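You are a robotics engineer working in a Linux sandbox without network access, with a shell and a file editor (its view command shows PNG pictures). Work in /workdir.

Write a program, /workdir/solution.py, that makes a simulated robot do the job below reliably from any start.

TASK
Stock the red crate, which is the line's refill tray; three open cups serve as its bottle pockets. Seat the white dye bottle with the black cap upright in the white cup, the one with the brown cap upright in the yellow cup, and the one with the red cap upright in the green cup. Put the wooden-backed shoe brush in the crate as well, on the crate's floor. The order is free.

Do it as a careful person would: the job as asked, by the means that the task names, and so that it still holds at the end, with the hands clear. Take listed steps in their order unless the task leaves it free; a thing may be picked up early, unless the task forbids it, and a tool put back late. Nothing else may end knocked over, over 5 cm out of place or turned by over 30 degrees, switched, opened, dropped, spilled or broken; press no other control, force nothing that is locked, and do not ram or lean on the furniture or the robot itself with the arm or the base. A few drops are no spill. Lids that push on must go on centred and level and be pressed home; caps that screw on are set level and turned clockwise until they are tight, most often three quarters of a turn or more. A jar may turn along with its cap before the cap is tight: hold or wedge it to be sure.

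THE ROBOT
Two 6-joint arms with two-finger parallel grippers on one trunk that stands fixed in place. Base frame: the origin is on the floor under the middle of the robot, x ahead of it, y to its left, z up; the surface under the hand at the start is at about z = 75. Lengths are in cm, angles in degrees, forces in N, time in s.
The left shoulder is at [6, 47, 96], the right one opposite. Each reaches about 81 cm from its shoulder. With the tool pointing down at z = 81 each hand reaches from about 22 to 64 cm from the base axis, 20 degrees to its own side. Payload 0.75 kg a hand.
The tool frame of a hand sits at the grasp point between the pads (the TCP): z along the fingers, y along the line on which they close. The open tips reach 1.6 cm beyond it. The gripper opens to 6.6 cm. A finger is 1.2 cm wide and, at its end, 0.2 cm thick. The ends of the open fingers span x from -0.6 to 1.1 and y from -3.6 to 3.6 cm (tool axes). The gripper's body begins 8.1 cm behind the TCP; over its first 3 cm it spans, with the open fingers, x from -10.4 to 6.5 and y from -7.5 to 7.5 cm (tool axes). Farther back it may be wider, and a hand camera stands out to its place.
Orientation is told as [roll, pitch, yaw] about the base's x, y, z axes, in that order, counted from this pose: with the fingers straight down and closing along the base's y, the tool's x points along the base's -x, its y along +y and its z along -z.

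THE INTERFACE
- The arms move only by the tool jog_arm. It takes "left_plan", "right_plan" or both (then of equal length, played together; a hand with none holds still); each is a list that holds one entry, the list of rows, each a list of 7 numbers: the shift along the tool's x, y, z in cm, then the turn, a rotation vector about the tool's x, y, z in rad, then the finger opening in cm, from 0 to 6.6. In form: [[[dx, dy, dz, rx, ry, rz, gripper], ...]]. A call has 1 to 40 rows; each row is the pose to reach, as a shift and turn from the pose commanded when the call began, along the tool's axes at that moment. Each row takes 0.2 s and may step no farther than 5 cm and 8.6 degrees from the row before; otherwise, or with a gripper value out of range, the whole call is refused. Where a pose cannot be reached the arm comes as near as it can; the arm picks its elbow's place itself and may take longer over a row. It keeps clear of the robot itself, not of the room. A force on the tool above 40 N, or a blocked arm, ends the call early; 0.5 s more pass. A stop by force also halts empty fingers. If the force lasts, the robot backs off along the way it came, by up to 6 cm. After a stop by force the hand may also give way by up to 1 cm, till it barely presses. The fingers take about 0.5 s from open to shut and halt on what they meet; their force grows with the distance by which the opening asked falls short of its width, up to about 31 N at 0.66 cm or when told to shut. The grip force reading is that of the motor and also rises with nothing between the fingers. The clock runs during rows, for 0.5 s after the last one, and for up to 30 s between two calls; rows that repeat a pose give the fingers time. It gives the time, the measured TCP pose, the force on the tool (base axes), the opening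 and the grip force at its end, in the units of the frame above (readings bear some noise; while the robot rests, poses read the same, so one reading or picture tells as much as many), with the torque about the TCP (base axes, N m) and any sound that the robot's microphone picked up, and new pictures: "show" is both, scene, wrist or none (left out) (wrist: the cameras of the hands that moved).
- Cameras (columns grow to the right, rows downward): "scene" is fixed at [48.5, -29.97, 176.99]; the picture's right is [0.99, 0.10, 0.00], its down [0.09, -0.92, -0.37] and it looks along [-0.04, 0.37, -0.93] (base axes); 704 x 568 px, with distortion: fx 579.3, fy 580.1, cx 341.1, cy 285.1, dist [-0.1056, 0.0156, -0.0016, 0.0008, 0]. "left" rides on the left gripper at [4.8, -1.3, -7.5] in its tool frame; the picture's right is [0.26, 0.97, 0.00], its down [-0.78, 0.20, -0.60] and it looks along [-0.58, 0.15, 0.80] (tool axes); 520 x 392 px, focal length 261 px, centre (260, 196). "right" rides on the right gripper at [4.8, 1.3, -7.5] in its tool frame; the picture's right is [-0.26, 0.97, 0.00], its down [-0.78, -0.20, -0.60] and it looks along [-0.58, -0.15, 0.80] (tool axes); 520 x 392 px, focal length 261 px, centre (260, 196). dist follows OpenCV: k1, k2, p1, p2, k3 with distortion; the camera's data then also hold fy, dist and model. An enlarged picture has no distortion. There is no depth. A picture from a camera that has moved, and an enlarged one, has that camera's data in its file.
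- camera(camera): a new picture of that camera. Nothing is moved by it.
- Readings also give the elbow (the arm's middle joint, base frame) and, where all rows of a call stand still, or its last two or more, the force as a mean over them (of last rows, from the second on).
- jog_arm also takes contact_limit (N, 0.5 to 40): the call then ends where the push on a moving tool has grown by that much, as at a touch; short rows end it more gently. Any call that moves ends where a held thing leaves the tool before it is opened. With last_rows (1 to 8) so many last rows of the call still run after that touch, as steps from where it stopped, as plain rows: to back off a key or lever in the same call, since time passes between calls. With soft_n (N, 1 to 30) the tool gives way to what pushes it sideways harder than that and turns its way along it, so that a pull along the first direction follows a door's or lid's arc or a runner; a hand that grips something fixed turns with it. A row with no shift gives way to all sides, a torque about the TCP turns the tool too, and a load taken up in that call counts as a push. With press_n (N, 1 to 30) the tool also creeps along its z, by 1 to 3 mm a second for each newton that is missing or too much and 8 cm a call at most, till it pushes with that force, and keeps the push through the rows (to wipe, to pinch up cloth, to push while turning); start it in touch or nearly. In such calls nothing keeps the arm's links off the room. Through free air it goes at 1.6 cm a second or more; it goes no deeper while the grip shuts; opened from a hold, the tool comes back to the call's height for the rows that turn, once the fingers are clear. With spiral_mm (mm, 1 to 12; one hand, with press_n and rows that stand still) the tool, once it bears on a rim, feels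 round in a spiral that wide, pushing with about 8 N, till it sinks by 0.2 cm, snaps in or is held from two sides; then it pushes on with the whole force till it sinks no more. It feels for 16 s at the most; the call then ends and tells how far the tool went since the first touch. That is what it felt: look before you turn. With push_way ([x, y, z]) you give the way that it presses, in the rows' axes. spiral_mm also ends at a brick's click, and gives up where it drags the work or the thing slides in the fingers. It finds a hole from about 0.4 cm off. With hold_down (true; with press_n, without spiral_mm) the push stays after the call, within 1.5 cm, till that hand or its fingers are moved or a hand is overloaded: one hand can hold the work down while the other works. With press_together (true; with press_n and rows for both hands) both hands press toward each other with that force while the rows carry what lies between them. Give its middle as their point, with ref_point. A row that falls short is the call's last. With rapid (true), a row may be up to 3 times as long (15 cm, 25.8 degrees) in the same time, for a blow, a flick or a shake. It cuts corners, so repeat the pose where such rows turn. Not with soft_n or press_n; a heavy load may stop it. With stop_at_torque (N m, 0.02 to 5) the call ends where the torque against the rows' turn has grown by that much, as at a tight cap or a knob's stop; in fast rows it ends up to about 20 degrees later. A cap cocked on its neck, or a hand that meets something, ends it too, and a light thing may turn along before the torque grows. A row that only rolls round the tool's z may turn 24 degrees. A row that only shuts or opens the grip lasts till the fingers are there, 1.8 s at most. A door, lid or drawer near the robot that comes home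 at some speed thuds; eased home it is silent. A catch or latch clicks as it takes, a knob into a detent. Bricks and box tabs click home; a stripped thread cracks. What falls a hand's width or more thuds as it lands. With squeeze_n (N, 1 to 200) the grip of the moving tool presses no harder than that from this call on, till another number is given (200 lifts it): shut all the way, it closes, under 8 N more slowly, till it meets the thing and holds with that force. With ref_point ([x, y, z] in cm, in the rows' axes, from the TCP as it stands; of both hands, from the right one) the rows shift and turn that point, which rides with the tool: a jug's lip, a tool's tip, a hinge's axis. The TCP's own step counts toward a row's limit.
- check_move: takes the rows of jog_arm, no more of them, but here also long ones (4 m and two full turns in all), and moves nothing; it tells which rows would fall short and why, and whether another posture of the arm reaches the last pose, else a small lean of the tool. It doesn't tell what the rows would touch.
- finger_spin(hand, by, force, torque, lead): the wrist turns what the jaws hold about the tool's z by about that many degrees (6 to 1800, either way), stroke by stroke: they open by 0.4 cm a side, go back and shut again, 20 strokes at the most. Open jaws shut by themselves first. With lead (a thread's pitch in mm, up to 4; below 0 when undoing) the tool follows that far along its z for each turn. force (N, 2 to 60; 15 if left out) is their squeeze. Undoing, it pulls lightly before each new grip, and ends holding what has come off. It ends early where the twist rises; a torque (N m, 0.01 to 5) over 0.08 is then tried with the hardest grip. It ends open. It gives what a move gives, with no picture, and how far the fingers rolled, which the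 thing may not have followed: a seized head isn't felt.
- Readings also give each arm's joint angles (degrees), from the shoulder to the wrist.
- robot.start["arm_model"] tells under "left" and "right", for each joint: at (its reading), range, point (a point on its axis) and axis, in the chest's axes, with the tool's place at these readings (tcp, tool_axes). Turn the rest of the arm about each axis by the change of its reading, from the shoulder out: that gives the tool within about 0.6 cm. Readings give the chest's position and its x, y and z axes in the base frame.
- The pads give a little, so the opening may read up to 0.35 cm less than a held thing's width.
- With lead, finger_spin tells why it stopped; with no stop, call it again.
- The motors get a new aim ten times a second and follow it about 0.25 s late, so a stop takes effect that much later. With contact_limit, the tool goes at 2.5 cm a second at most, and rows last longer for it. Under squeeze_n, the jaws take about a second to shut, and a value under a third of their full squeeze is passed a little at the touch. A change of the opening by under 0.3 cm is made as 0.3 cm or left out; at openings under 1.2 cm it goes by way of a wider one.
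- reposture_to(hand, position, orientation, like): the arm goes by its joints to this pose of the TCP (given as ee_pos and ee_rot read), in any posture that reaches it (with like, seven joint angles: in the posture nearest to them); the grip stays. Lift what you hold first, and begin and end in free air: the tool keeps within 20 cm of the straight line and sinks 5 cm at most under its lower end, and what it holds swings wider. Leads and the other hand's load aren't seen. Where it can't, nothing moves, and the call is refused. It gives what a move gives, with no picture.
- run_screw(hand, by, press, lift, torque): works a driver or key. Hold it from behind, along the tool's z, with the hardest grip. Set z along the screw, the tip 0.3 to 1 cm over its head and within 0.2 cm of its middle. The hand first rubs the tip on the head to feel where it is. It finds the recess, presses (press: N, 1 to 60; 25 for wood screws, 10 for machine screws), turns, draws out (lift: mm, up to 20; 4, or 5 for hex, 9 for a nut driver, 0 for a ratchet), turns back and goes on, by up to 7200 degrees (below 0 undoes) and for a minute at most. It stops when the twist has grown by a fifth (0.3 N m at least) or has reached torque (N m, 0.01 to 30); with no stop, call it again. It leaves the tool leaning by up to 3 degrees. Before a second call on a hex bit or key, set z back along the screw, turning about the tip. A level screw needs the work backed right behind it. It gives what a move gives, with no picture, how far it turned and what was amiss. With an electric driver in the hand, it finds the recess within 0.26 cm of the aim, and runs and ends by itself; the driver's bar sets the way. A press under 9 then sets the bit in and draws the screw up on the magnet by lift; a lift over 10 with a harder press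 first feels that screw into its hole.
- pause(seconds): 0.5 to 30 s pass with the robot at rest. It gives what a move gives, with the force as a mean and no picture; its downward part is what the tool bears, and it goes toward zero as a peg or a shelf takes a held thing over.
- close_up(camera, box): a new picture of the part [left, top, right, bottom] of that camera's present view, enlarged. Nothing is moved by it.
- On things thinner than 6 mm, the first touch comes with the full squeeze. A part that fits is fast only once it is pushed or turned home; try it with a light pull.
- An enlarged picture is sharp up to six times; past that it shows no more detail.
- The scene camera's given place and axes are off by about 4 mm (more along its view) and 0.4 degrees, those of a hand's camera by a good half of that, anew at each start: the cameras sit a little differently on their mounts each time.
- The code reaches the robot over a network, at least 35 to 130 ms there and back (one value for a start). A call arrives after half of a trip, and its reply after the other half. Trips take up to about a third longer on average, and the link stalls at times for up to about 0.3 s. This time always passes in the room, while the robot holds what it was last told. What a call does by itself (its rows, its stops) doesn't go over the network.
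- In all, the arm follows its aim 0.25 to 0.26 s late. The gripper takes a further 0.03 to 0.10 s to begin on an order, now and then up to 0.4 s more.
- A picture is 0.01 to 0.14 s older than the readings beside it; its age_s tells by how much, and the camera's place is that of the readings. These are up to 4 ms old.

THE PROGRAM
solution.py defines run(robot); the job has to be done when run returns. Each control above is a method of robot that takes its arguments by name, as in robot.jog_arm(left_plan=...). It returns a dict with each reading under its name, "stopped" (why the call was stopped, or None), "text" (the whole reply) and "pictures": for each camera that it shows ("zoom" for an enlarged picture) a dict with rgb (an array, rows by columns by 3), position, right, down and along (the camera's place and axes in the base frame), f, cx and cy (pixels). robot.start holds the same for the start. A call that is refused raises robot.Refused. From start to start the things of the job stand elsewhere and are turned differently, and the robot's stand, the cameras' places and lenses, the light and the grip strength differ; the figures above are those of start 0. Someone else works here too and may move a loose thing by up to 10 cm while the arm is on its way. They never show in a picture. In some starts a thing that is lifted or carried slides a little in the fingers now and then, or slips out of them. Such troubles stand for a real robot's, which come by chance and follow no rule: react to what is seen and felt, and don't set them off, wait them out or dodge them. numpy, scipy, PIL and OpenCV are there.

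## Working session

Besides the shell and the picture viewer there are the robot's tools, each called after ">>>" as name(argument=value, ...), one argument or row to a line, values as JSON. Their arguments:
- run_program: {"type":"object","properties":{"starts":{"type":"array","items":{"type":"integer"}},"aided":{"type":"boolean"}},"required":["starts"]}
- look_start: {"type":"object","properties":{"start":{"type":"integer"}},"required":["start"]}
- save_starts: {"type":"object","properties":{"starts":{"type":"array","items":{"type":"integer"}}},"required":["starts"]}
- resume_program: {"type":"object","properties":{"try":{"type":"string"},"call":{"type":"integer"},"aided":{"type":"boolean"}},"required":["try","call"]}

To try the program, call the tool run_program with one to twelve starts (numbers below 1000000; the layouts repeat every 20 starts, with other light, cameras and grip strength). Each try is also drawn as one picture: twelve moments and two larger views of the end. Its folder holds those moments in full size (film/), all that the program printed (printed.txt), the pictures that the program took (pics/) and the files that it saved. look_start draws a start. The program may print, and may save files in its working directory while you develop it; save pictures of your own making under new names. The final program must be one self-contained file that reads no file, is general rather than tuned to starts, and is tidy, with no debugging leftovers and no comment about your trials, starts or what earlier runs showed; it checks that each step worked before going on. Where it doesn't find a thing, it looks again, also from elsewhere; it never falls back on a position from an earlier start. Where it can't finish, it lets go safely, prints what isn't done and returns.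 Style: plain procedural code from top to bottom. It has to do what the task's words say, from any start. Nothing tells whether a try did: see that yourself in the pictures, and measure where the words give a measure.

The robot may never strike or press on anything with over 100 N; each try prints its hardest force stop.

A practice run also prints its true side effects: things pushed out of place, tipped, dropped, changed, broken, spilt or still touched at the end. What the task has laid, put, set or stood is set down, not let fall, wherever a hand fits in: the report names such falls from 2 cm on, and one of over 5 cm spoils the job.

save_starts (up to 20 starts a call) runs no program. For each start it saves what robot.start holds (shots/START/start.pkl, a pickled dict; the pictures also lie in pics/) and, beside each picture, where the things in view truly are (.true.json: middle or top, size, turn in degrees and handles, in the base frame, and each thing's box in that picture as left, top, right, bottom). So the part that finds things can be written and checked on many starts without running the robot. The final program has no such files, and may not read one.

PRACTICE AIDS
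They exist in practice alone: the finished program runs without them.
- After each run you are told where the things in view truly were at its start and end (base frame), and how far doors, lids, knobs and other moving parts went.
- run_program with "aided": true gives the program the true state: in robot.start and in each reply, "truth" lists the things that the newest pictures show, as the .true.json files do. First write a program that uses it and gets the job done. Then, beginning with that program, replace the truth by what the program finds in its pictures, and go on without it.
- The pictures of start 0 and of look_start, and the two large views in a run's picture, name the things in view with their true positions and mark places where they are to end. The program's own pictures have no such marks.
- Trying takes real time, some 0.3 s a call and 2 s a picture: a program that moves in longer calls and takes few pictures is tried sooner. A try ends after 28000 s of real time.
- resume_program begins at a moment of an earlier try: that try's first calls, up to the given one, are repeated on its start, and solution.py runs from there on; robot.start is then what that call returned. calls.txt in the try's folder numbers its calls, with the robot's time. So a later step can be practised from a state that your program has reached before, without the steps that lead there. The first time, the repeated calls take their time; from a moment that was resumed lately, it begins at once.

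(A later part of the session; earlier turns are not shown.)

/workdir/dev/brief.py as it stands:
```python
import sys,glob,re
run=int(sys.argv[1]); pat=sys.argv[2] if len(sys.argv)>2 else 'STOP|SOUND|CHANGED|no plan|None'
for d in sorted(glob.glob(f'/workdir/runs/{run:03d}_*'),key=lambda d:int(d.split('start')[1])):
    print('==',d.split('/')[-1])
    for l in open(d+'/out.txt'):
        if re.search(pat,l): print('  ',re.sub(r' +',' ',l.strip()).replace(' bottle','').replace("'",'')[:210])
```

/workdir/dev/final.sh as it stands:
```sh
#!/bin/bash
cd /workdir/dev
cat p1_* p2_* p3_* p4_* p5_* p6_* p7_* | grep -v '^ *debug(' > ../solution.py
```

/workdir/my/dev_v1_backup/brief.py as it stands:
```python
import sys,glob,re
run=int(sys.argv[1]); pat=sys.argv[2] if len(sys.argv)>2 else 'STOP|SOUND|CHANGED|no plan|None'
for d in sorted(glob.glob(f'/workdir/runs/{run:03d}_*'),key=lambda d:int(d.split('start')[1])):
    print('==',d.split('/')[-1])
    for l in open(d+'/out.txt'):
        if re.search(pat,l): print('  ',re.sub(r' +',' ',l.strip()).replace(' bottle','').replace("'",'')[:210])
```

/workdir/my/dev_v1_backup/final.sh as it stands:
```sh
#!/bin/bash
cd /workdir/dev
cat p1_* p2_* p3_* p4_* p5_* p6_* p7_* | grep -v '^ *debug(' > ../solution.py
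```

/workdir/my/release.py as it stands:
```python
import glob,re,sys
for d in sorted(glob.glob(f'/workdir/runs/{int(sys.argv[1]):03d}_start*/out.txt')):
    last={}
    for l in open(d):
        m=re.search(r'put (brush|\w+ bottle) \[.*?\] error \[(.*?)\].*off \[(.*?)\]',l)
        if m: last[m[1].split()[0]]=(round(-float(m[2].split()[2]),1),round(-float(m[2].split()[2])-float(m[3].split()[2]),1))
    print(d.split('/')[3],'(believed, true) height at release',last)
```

>>> run_program(
  starts=[136,76,23,30,20],
  aided=true,
)

```text
start 136: the program ran to its end; ended at 233 s after 133 calls; force stops 0; side effects: none; picture: runs/037_start136/film.png
truly, at the start (base frame, cm): black dye bottle middle [46.0, 36.0, 82.4], turned -90.0 degrees; mix cup top [60.0, 21.0, 75.8], turned -90.0 degrees; brown dye bottle middle [59.0, 36.0, 82.4], turned -90.0 degrees; mixed cup top [60.0, 10.0, 75.8], turned -90.0 degrees; red dye bottle middle [43.0, -16.0, 82.4], turned -90.0 degrees; dirty cup top [60.0, -1.0, 75.8], turned -90.0 degrees; shoe brush middle [60.0, -17.0, 76.9], turned 0.0 degrees; reject crate middle [54.0, 10.0, 80.0], turned -90.0 degrees; black dye bottle cap middle [46.0, 36.0, 89.2], turned -90.0 degrees; brown dye bottle cap middle [59.0, 36.0, 89.2], turned -90.0 degrees; red dye bottle cap middle [43.0, -16.0, 89.2], turned -90.0 degrees; mixing cup middle [60.0, 21.0, 79.9], turned -90.0 degrees; batch cup middle [60.0, 10.0, 79.9], turned -90.0 degrees; used glue cup middle [60.0, -1.0, 79.4], turned -90.0 degrees
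truly, at the end (base frame, cm): black dye bottle middle [60.1, 21.0, 83.2], turned -101.0 degrees; brown dye bottle middle [60.5, 10.1, 83.2], turned -114.0 degrees; red dye bottle middle [59.8, -0.6, 83.2], turned -89.0 degrees; dirty cup top [60.0, -1.0, 75.8], turned -90.0 degrees; shoe brush middle [49.7, 1.5, 77.3], turned 88.0 degrees; reject crate middle [54.0, 10.0, 80.0], turned -90.0 degrees; outsole middle [50.3, -43.0, 78.6], turned -86.0 degrees; outsole middle [50.3, -42.0, 77.3], turned -90.0 degrees
Done: the three bottles stand in their cups and the brush lies in the crate.

start 76: the program ran to its end; ended at 267 s after 159 calls; force stops 0; side effects: none; picture: runs/037_start76/film.png
truly, at the start (base frame, cm): black dye bottle middle [46.0, 36.0, 82.4], turned -90.0 degrees; mix cup top [60.0, 21.0, 75.8], turned -90.0 degrees; brown dye bottle middle [59.0, 36.0, 82.4], turned -90.0 degrees; mixed cup top [60.0, 10.0, 75.8], turned -90.0 degrees; red dye bottle middle [43.0, -16.0, 82.4], turned -90.0 degrees; dirty cup top [60.0, -1.0, 75.8], turned -90.0 degrees; shoe brush middle [60.0, -17.0, 76.9], turned 0.0 degrees; reject crate middle [54.0, 10.0, 80.0], turned -90.0 degrees; red dye bottle cap middle [43.0, -16.0, 89.2], turned -90.0 degrees; black dye bottle cap middle [46.0, 36.0, 89.2], turned -90.0 degrees; used glue cup middle [60.0, -1.0, 79.4], turned -90.0 degrees; batch cup middle [60.0, 10.0, 79.9], turned -90.0 degrees; brown dye bottle cap middle [59.0, 36.0, 89.2], turned -90.0 degrees; mixing cup middle [60.0, 21.0, 79.9], turned -90.0 degrees
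truly, at the end (base frame, cm): black dye bottle middle [59.9, 20.8, 83.2], turned -104.0 degrees; brown dye bottle middle [60.3, 9.8, 83.2], turned -116.0 degrees; red dye bottle middle [60.1, -1.1, 83.2], turned -90.0 degrees; dirty cup top [59.7, -1.2, 75.8], turned -90.0 degrees; shoe brush middle [48.5, 1.5, 77.3], turned 89.0 degrees; reject crate middle [53.7, 9.8, 80.0], turned -90.0 degrees; outsole middle [50.3, -43.0, 78.6], turned -86.0 degrees; outsole middle [50.3, -42.0, 77.3], turned -90.0 degrees
Done: the three bottles stand in their cups and the brush lies in the crate.

start 23: the program ran to its end; ended at 229 s after 123 calls; force stops 0; side effects: none; picture: runs/037_start23/film.png
truly, at the start (base frame, cm): black dye bottle middle [36.0, 31.0, 82.4], turned -90.0 degrees; mix cup top [50.0, 16.0, 75.8], turned -90.0 degrees; brown dye bottle middle [49.0, 31.0, 82.4], turned -90.0 degrees; mixed cup top [50.0, 5.0, 75.8], turned -90.0 degrees; red dye bottle middle [33.0, -21.0, 82.4], turned -90.0 degrees; dirty cup top [50.0, -6.0, 75.8], turned -90.0 degrees; shoe brush middle [50.0, -22.0, 76.9], turned 0.0 degrees; reject crate middle [44.0, 5.0, 80.0], turned -90.0 degrees; red dye bottle cap middle [33.0, -21.0, 89.2], turned -90.0 degrees; black dye bottle cap middle [36.0, 31.0, 89.2], turned -90.0 degrees; brown dye bottle cap middle [49.0, 31.0, 89.2], turned -90.0 degrees; used glue cup middle [50.0, -6.0, 79.4], turned -90.0 degrees; batch cup middle [50.0, 5.0, 79.9], turned -90.0 degrees; mixing cup middle [50.0, 16.0, 79.9], turned -90.0 degrees
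truly, at the end (base frame, cm): black dye bottle middle [49.8, 15.5, 83.2], turned -92.0 degrees; brown dye bottle middle [50.0, 4.9, 83.2], turned -111.0 degrees; mixed cup top [50.0, 5.0, 75.8], turned -90.0 degrees; red dye bottle middle [50.1, -5.6, 83.2], turned -89.0 degrees; dirty cup top [50.0, -6.0, 75.8], turned -90.0 degrees; shoe brush middle [38.6, -1.4, 77.3], turned 89.0 degrees; reject crate middle [44.0, 5.0, 80.0], turned -90.0 degrees; outsole middle [40.4, -48.0, 78.6], turned -86.0 degrees; outsole middle [40.4, -47.0, 77.3], turned -90.0 degrees; pattern board middle [46.0, -51.0, 75.8], turned -88.0 degrees; outsole middle [52.3, -50.9, 78.6], turned -79.0 degrees; outsole middle [52.4, -50.0, 77.3], turned -82.0 degrees
Done: the three bottles stand in their cups and the brush lies in the crate.

start 30: the program ran to its end; ended at 243 s after 135 calls; force stops 0; side effects: none; picture: runs/037_start30/film.png
truly, at the start (base frame, cm): black dye bottle middle [36.0, 31.0, 82.4], turned -90.0 degrees; mix cup top [50.0, 16.0, 75.8], turned -90.0 degrees; brown dye bottle middle [49.0, 31.0, 82.4], turned -90.0 degrees; mixed cup top [50.0, 5.0, 75.8], turned -90.0 degrees; red dye bottle middle [33.0, -21.0, 82.4], turned -90.0 degrees; dirty cup top [50.0, -6.0, 75.8], turned -90.0 degrees; shoe brush middle [50.0, -22.0, 76.9], turned 0.0 degrees; reject crate middle [44.0, 5.0, 80.0], turned -90.0 degrees; red dye bottle cap middle [33.0, -21.0, 89.2], turned -90.0 degrees; black dye bottle cap middle [36.0, 31.0, 89.2], turned -90.0 degrees; brown dye bottle cap middle [49.0, 31.0, 89.2], turned -90.0 degrees; mixing cup middle [50.0, 16.0, 79.9], turned -90.0 degrees; used glue cup middle [50.0, -6.0, 79.4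], turned -90.0 degrees; batch cup middle [50.0, 5.0, 79.9], turned -90.0 degrees
truly, at the end (base frame, cm): black dye bottle middle [49.8, 15.9, 83.2], turned -99.0 degrees; mix cup top [50.0, 16.0, 75.8], turned -90.0 degrees; brown dye bottle middle [49.9, 5.0, 83.2], turned -115.0 degrees; mixed cup top [50.0, 5.0, 75.8], turned -90.0 degrees; red dye bottle middle [49.7, -5.6, 83.2], turned -85.0 degrees; dirty cup top [50.0, -6.0, 75.8], turned -90.0 degrees; shoe brush middle [38.6, 1.8, 77.3], turned -91.0 degrees; reject crate middle [44.0, 5.0, 80.0], turned -90.0 degrees; outsole middle [40.3, -48.0, 78.6], turned -86.0 degrees; outsole middle [40.3, -47.0, 77.3], turned -90.0 degrees; pattern board middle [46.0, -51.0, 75.8], turned -88.0 degrees; outsole middle [52.3, -50.9, 78.6], turned -79.0 degrees; outsole middle [52.3, -50.0, 77.3], turned -82.0 degrees
Done: the three bottles stand in their cups and the brush lies in the crate.

start 20: the program ran to its end; ended at 228 s after 129 calls; force stops 0; side effects: none; picture: runs/037_start20/film.png
truly, at the start (base frame, cm): black dye bottle middle [46.0, 31.0, 82.4], turned -90.0 degrees; mix cup top [60.0, 16.0, 75.8], turned -90.0 degrees; brown dye bottle middle [59.0, 31.0, 82.4], turned -90.0 degrees; mixed cup top [60.0, 5.0, 75.8], turned -90.0 degrees; red dye bottle middle [43.0, -21.0, 82.4], turned -90.0 degrees; dirty cup top [60.0, -6.0, 75.8], turned -90.0 degrees; shoe brush middle [60.0, -22.0, 76.9], turned 0.0 degrees; reject crate middle [54.0, 5.0, 80.0], turned -90.0 degrees; black dye bottle cap middle [46.0, 31.0, 89.2], turned -90.0 degrees; red dye bottle cap middle [43.0, -21.0, 89.2], turned -90.0 degrees; brown dye bottle cap middle [59.0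, 31.0, 89.2], turned -90.0 degrees; mixing cup middle [60.0, 16.0, 79.9], turned -90.0 degrees; batch cup middle [60.0, 5.0, 79.9], turned -90.0 degrees; used glue cup middle [60.0, -6.0, 79.4], turned -90.0 degrees
truly, at the end (base frame, cm): black dye bottle middle [60.3, 16.2, 83.2], turned -104.0 degrees; mix cup top [60.0, 16.0, 75.8], turned -90.0 degrees; brown dye bottle middle [60.9, 5.3, 83.2], turned -114.0 degrees; red dye bottle middle [60.4, -6.1, 83.2], turned -87.0 degrees; dirty cup top [60.0, -6.0, 75.8], turned -90.0 degrees; shoe brush middle [50.4, -3.2, 77.3], turned 89.0 degrees; reject crate middle [54.0, 5.0, 80.0], turned -90.0 degrees; outsole middle [50.4, -48.0, 78.6], turned -86.0 degrees; outsole middle [50.4, -47.0, 77.3], turned -90.0 degrees
Done: the three bottles stand in their cups and the brush lies in the crate.
```

```bash
cd /workdir && python3 dev/brief.py 37 'STOP|SHORT|no plan|DISTURBED|MISSING|let go|SOUND|BLOCKED|take brush|plan ' | cut -c1-140; echo; cat runs/037_start76/out.txt | sed -n 10,75p | cut -c1-170; python3 my/release.py 37
```

```text
== 037_start20
   4 12s plan brush across -2.01 right [ 25.59 55.52 78.6 -0. 0. -25.23] (array([48.51, -4.18, 75.4 ]), 90)
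   10 34s take brush 5.0 match 1.0 error [-0.08 0.52 6.51] | off [-0.7 -0.4 0.6] ax [-0.1 1.4] v1
   12 35s take brush 2.8 match 1.0 error [ 0.06 -0. 5.07] | off [-0.6 -0.3 0.6] ax [0.3 0.9] v2
   14 36s take brush 0.2 match 1.0 error [ 0.12 -0.28 3.07] | off [-0.6 -0.3 0.6] ax [0.4 1. ] v3
   16 38s take brush 0 match 0.98 error [-0.03 -0.26 0.28] | off [-0.5 -0.4 0.6] ax [0.7 0.8] v4
   37 74s plan black cap 0.5 left [-23.44 42.23 89.88 -40. -0. -0. ] (array([59.35, 15.06, 75.8 ]), 0)
   68 125s plan brown cap 1.5 left [-17.98 54.26 89.76 -50. 0. 0. ] (array([59.37, 3.98, 75.8 ]), 0)
   99 179s plan red cap 1.5 right [ 34.4 43.53 89.76 -50. -0. -0. ] (array([59.45, -6.86, 75.8 ]), 0)
== 037_start23
   4 12s plan brush across -2.93 right [ 29.42 50.27 78.6 -0. 0. -29.45] (array([38.78, -1.53, 75.4 ]), 90)
   10 35s take brush 5.0 match 1.0 error [ 0.25 -0.04 8.18] | off [-0.1 0. -0.5] ax [ 1.2 -1.1] v1
   12 37s take brush 2.8 match 1.0 error [-0.05 -0.13 5.05] | off [-0.1 -0. -0.5] ax [ 1.5 -0.9] v2
   14 38s take brush 0.2 match 1.0 error [-0.02 -0.22 2.74] | off [-0.1 -0.1 -0.4] ax [ 1.5 -0.8] v3
   16 39s take brush 0 match 0.99 error [-0.01 0.01 0.14] | off [-0.1 -0.2 -0.4] ax [ 1.5 -0.9] v4
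   35 74s plan black cap -0.5 left [-28.84 33.61 89.97 -30. 0. 0. ] (array([49.81, 15.63, 75.8 ]), 0)
   64 125s plan brown cap 0.12 left [-20.97 45.32 89.93 -35. 0. 0. ] (array([49.73, 4.6 , 75.8 ]), 0)
   95 180s plan red cap 0.0 right [ 43.78 36.66 89.93 -35. -0. -0. ] (array([49.82, -6.25, 75.8 ]), 1)
== 037_start30
   4 12s plan brush across -2.86 right [ 31.12 49.99 78.6 0. -0. -31.17] (array([37.85, -0.36, 75.4 ]), -90)
   10 33s take brush 5.0 match 1.0 error [-0.72 -1.88 7.91] | off [-0.2 -0.7 -0.4] ax [1.6 3.4] v1
   12 35s take brush 2.8 match 1.0 error [-0.87 0.09 4.65] | off [ 0.1 -0.6 -0.3] ax [2.5 3.5] v2
   14 36s take brush 0.2 match 0.99 error [-0.43 -0.16 2.41] | off [ 0.3 -0.8 -0.2] ax [2.5 3.4] v3
   16 37s take brush 0 match 0.99 error [-0.27 -0.22 0.1 ] | off [ 0.6 -0.9 -0.1] ax [2.5 3.6] v4
   18 39s take brush 0 match 1.0 error [ 0.08 0. -0.06] | off [ 0.6 -0.9 -0.1] ax [2.5 3.4] v5
   39 83s plan black cap -0.5 left [-27.96 32.1 89.97 -30. 0. 0. ] (array([48.77, 16.78, 75.8 ]), 0)
   74 136s plan brown cap 0.0 left [-20.09 43.94 89.93 -35. 0. 0. ] (array([48.85, 5.7 , 75.8 ]), 0)
   104 188s plan red cap 0.26 right [ 46.02 36.68 89.93 -35. 0. 0. ] (array([48.83, -5.17, 75.8 ]), 0)
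== 037_start76
   4 12s plan brush across -0.31 right [ 31.42 57.18 78.6 -5.15 -3.09 -30.88] (array([48.76, 1.6 , 75.4 ]), 90)
   10 31s take brush 5.0 match 0.99 error [-0.84 1.08 7.69] | off [ 0.5 0.8 -0.1] ax [ 2.5 -1.3] v1
   12 32s take brush 2.8 match 0.98 error [ 0.17 -0.11 4.93] | off [ 0.4 0.6 -0.1] ax [ 3.6 -1.8] v2
   14 33s take brush 0.2 match 0.97 error [ 0.33 -0.63 3.2 ] | off [ 0.4 0.5 -0. ] ax [ 3.8 -1.9] v3
   16 35s take brush 0 match 0.94 error [ 0.02 -0.36 0.03] | off [0.3 0.3 0. ] ax [ 3.9 -2.1] v4
   18 36s take brush 0 match 0.87 error [-0.26 0.09 -0.59] | off [0.4 0.2 0.1] ax [ 3.8 -2.1] v5
   20 37s take brush 0 match 0.91 error [-0.38 0.26 -0.58] | off [0.4 0.2 0.1] ax [ 3.7 -2.2] v6
   22 38s take brush 0 match 0.94 error [0.22 0.06 0.34] | off [0.4 0.3 0. ] ax [ 3.9 -2.1] v7
   24 43s STOP stopped in row 11 (right hand): the held thing left the tool; the commanded pose is now the measured one
   30 56s plan brush across 0.34 right [ 30.78 57.52 78.6 -9.85 -6.89 -34.63] (array([47.76, 1.6 , 75.4 ]), -90)
   36 78s take brush 5.0 match 0.99 error [0.12 0.84 8.43] | off [ 0.4 1. -0.2] ax [ 2.4 -1.2] v9
   38 80s take brush 2.8 match 0.99 error [-0.33 -0.01 4.51] | off [ 0.4 0.7 -0.2] ax [ 3.7 -1.5] v10
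   40 81s take brush 0.2 match 1.0 error [ 0.33 -0.39 2.92] | off [ 0.4 0.6 -0.1] ax [ 3.8 -1.4] v11
   42 82s take brush 0 match 0.95 error [-0.21 -0.23 0.05] | off [ 0.5 0.4 -0. ] ax [ 3.8 -1.5] v12
   67 120s plan black cap 0.0 left [-15.87 40.63 89.93 -35. 0. 0. ] (array([59.28, 20.69, 75.8 ]), 0)
   98 168s plan brown cap 1.0 left [-12.05 53.1 89.82 -45. 0. 0. ] (array([59.42, 9.51, 75.8 ]), 0)
   129 219s plan red cap 1.5 right [ 39.92 47.28 89.76 -50. 0. 0. ] (array([59.4 , -1.23, 75.8 ]), 0)
== 037_start136
   4 11s plan brush across -0.65 right [ 31.62 56.77 78.6 -5.11 -3.15 -31.58] (array([48.39, 1.47, 75.4 ]), 90)
   10 33s take brush 5.0 match 0.99 error [-0.76 1.16 7.69] | off [0.2 0.9 0. ] ax [ 2.9 -1.5] v1
   12 34s take brush 2.8 match 0.99 error [ 0.3 -0.43 5.35] | off [ 0.1 0.8 -0. ] ax [ 3.5 -1.9] v2
   14 36s take brush 0.2 match 0.96 error [ 0.07 -0.48 2.62] | off [0. 0.6 0. ] ax [ 3.9 -2. ] v3
   16 37s take brush 0 match 0.84 error [-0.15 -0.25 0.13] | off [0. 0.4 0. ] ax [ 3.9 -2.2] v4
   37 73s plan black cap 0.0 left [-16.18 40.65 89.93 -35. 0. 0. ] (array([59.44, 20.61, 75.8 ]), 0)
   66 126s plan brown cap 1.0 left [-12.33 53.07 89.82 -45. 0. 0. ] (array([59.35, 9.48, 75.8 ]), 0)
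   103 183s plan red cap 1.5 right [ 40.24 47.04 89.76 -50. -0. -0. ] (array([59.42, -1.22, 75.8 ]), 0)

3 12s found brush 1.0 | off [-0.2 -0.2 -0. ] ax [-0.  0.]
4 12s plan brush across -0.31 right [ 31.42  57.18  78.6   -5.15  -3.09 -30.88] (array([48.76,  1.6 , 75.4 ]), 90)
4 12s travel left [ 36.22   5.57 111.16] (0, 0)
6 24s register {'crate': 0.83, 'yellow cup': 0.95, 'green cup': 1.0, 'white cup': 1.0} v0
6 24s travel right [ 54.07 -17.2   99.  ] (0, 0)
10 31s take brush 5.0 match 0.99 error [-0.84  1.08  7.69]  | off [ 0.5  0.8 -0.1] ax [ 2.5 -1.3] v1
12 32s take brush 2.8 match 0.98 error [ 0.17 -0.11  4.93]  | off [ 0.4  0.6 -0.1] ax [ 3.6 -1.8] v2
14 33s take brush 0.2 match 0.97 error [ 0.33 -0.63  3.2 ]  | off [ 0.4  0.5 -0. ] ax [ 3.8 -1.9] v3
16 35s take brush 0 match 0.94 error [ 0.02 -0.36  0.03]  | off [0.3 0.3 0. ] ax [ 3.9 -2.1] v4
18 36s take brush 0 match 0.87 error [-0.26  0.09 -0.59]  | off [0.4 0.2 0.1] ax [ 3.8 -2.1] v5
20 37s take brush 0 match 0.91 error [-0.38  0.26 -0.58]  | off [0.4 0.2 0.1] ax [ 3.7 -2.2] v6
22 38s take brush 0 match 0.94 error [0.22 0.06 0.34]  | off [0.4 0.3 0. ] ax [ 3.9 -2.1] v7
23 40s width 5.12
24 43s STOP stopped in row 11 (right hand): the held thing left the tool; the commanded pose is now the measured one
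26 46s travel right [ 24.13 -55.45 110.  ] (0, 0)
27 50s travel left [ 24.13  55.45 110.  ] (0, 0)
29 56s found crate 0.93 | off [-0.3 -0.4 -0. ] ax [ 0. -0.]
29 56s found yellow cup 0.91 | off [-0.3 -0.3 -0. ] ax [ 0. -0.]
29 56s found green cup 1.0 | off [-0.3 -0.1  0. ] ax [0. 0.]
29 56s found white cup 1.0 | off [-0.4 -0.2 -0. ] ax [0. 0.]
29 56s found red bottle 1.0 0 | off [-0.2 -0.2 -0. ] ax [-0.  0.]
29 56s found brown bottle 0.97 0 | off [-0.4 -0.2 -0. ] ax [0. 0.]
29 56s found black bottle 0.9 0 | off [-0.4 -0.3  0. ] ax [0. 0.]
29 56s found brush 1.0 | off [-0.2 -0.1 -0. ] ax [-0.  0.]
30 56s plan brush across 0.34 right [ 30.78  57.52  78.6   -9.85  -6.89 -34.63] (array([47.76,  1.6 , 75.4 ]), -90)
30 56s travel left [ 31.18   6.65 108.49] (0, 0)
32 71s register {'crate': 0.87, 'yellow cup': 0.94, 'green cup': 1.0, 'white cup': 1.0} v8
32 71s travel right [ 53.97 -17.46  99.  ] (0, 0)
36 78s take brush 5.0 match 0.99 error [0.12 0.84 8.43]  | off [ 0.4  1.  -0.2] ax [ 2.4 -1.2] v9
38 80s take brush 2.8 match 0.99 error [-0.33 -0.01  4.51]  | off [ 0.4  0.7 -0.2] ax [ 3.7 -1.5] v10
40 81s take brush 0.2 match 1.0 error [ 0.33 -0.39  2.92]  | off [ 0.4  0.6 -0.1] ax [ 3.8 -1.4] v11
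42 82s take brush 0 match 0.95 error [-0.21 -0.23  0.05]  | off [ 0.5  0.4 -0. ] ax [ 3.8 -1.5] v12
43 84s width 5.12
45 87s lifted brush match 0.98 w 5.12 slid [ 0.09  0.21 -0.08] tilt 4 | off [0.4 0.4 0. ] ax [ 3.4 -1.9] v13
45 87s travel right [47.76 -0.48 93.09] (0, 0)
47 94s put brush [0.63] error [  0.3   -0.38 -14.46] askew 3.2 w 5.12 | off [-0.6  1.3  0.6] ax [ 10.7 -10.9] v14
49 96s put brush [0.56] error [  0.1   -0.46 -12.76] askew 1.8 w 5.12 | off [-0.5  1.5  0.6] ax [ 9.7 -6.9] v15
51 97s put brush [0.62] error [ -0.01   0.74 -11.48] askew 1.5 w 5.12 | off [-0.6  1.   0.5] ax [ 6.8 -4.2] v16
53 98s put brush [0.79] error [  0.07   0.93 -10.47] askew 1.2 w 5.12 | off [-0.7  0.1  0.5] ax [ 5.6 -3.5] v17
55 99s put brush [0.71] error [ -0.02  -0.08 -10.71] askew 0.4 w 5.12 | off [-0.7  0.1  0.4] ax [ 6.  -4.9] v18
57 101s put brush [0.93] error [-0.07  0.12 -7.38] askew 0.1 w 5.12 | off [-0.7  0.1  0.4] ax [ 1.9 -1.8] v19
59 103s put brush [0.8] error [-0.05 -0.03 -1.98] askew 0.2 w 5.12 | off [-0.7  0.1  0.4] ax [0. 0.] v20
61 104s put brush [0.82] error [-0.24 -0.28 -0.76] askew 0.7 w 5.12 | off [-0.7  0.1  0.4] ax [ 0.6 -0.4] v21
63 109s travel right [ 24.13 -55.45 110.  ] (0, 0)
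64 114s travel left [ 24.13  55.45 110.  ] (0, 0)
66 120s found crate 0.92 | off [-0.3 -0.3 -0. ] ax [ 0. -0.]
66 120s found yellow cup 0.86 | off [-0.3 -0.3 -0. ] ax [ 0. -0.]
66 120s found green cup 1.0 | off [-0.3 -0.   0. ] ax [0. 0.]
66 120s found white cup 1.0 | off [-0.4 -0.1 -0. ] ax [0. 0.]
66 120s found red bottle 1.0 0 | off [-0.2 -0.2 -0. ] ax [-0.  0.]
66 120s found brown bottle 0.95 0 | off [-0.4 -0.2 -0. ] ax [0. 0.]
66 120s found black bottle 0.9 0 | off [-0.4 -0.3  0. ] ax [0. 0.]
66 120s found brush 0.85 | off [-0.2 -0.2 -0. ] ax [0. 0.]
67 120s plan black bottle cap 0.0 left [-15.87  40.63  89.93 -35.     0.     0.  ] (array([59.28, 20.69, 75.8 ]), 0)
67 120s travel right [ 46.31   6.97 100.2 ] (0, 0)
69 129s register {'crate': 0.0, 'yellow cup': 0.97, 'green cup': 0.95, 'white cup': 0.95} v22
69 129s travel left [41.22 36.98 99.  ] (0, 0)
73 134s take black bottle 3.0 match 0.98 error [0.42 0.51 7.56]  | off [-0.3  0.5  0.1] ax [1.2 1.1] v23
75 136s take black bottle 0.2 match 0.95 error [-0.7   0.14  2.92]  | off [-0.4  0.4  0. ] ax [1.1 1.3] v24
77 138s take black bottle 0 match 0.96 error [ 0.04 -0.06  0.28]  | off [-0.4  0.4 -0. ] ax [1.1 1.4] v25
79 139s take black bottle 0 match 0.96 error [ 0.09 -0.07  0.11]  | off [-0.4  0.4 -0.1] ax [1.1 1.5] v26
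80 140s width 2.6
82 143s lifted black bottle match 0.96 w 2.6 slid [-0.03  0.38 -0.09] tilt 4 | off [-0.4  0.6  0. ] ax [1.2 1.4] v27
82 143s travel left [ 58.68  20.63 104.47] (0, 0)
84 146s put black bottle [0.97, 0.96] error [  0.35   0.39 -15.42] askew 3.6 w 2.6 | off [-0.3 -0.2  0.2] ax [-0.6  0.5] v28
86 148s put black bottle [0.95, 0.91] error [ -0.22   0.3  -11.25] askew 0.4 w 2.6 | off [-0.1 -0.2  0.2] ax [-0.2 -0.4] v29
037_start136 (believed, true) height at release {'brush': (0.7, -0.0), 'black': (0.1, 0.0), 'brown': (0.2, -0.0), 'red': (-0.2, 0.0)}
037_start20 (believed, true) height at release {'brush': (0.9, 0.1), 'black': (0.4, -0.0), 'brown': (0.3, 0.0), 'red': (-0.2, -0.0)}
037_start23 (believed, true) height at release {'brush': (-0.2, 0.1), 'black': (-0.4, 0.0), 'brown': (-0.1, -0.0), 'red': (-0.2, -0.0)}
037_start30 (believed, true) height at release {'brush': (-0.1, 0.1), 'black': (-0.1, 0.0), 'brown': (-0.1, -0.0), 'red': (-0.6, 0.1)}
037_start76 (believed, true) height at release {'brush': (0.8, 0.4), 'black': (0.2, 0.0), 'brown': (0.2, -0.0), 'red': (0.3, 0.4)}
```

```bash
cd /workdir && bash dev/final.sh && cp solution.py my/final_v4.py && python3 -m py_compile solution.py && diff my/final_v3.py solution.py; grep -nE "debug|truth|open\(|pickle|start ?[0-9]" solution.py; python3 -m pyflakes solution.py 2>&1 | head; awk 'length>120' solution.py | wc -l; ls runs | grep -E "start(120|121|122|127|128|129|133|134|139|146|151|156)$"
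```

```text
776c776
<         friction = "passed its limit" in stopped and stretch(hand, now) > 54 and retries == 0
---
>         friction = "passed its limit" in stopped and stretch(hand, now) > 57 and retries == 0
1217c1217,1219
<     for look, back in enumerate((3.0, 0.2, 0, 0, 0, 0, 0, 0)):
---
>     # Joints that reverse make the hand drift, so for a close fit they are run in by one more step.
>     backs = (3.0, 0.2) if plan["hold"] == "cap" else (5.0, 2.8, 0.2)
>     for look, back in enumerate(backs + (0,) * 6):
1221,1222c1223,1225
<         error = to_local(now, goal[0])
<         if match < 0.4 or np.linalg.norm(goal[0] - tool[0]) > 4:
---
>         error, nudges = to_local(now, goal[0]), look - len(backs)
>         blocked = nudges >= 0 and error[2] > 0.8 and job["reading"][hand + "_contact_force"][2] > 14
>         if blocked or match < 0.4 or np.linalg.norm(goal[0] - tool[0]) > 4:
1224c1227
<         if look > 1 and np.all(np.abs(error) < np.array([0.22, 0.3, 0.28]) + 0.08 * max(look - 4, 0)):
---
>         if nudges >= 0 and np.all(np.abs(error) < np.array([0.22, 0.3, 0.28]) + 0.08 * max(nudges - 2, 0)):
python3.13: No module named pyflakes
0
```

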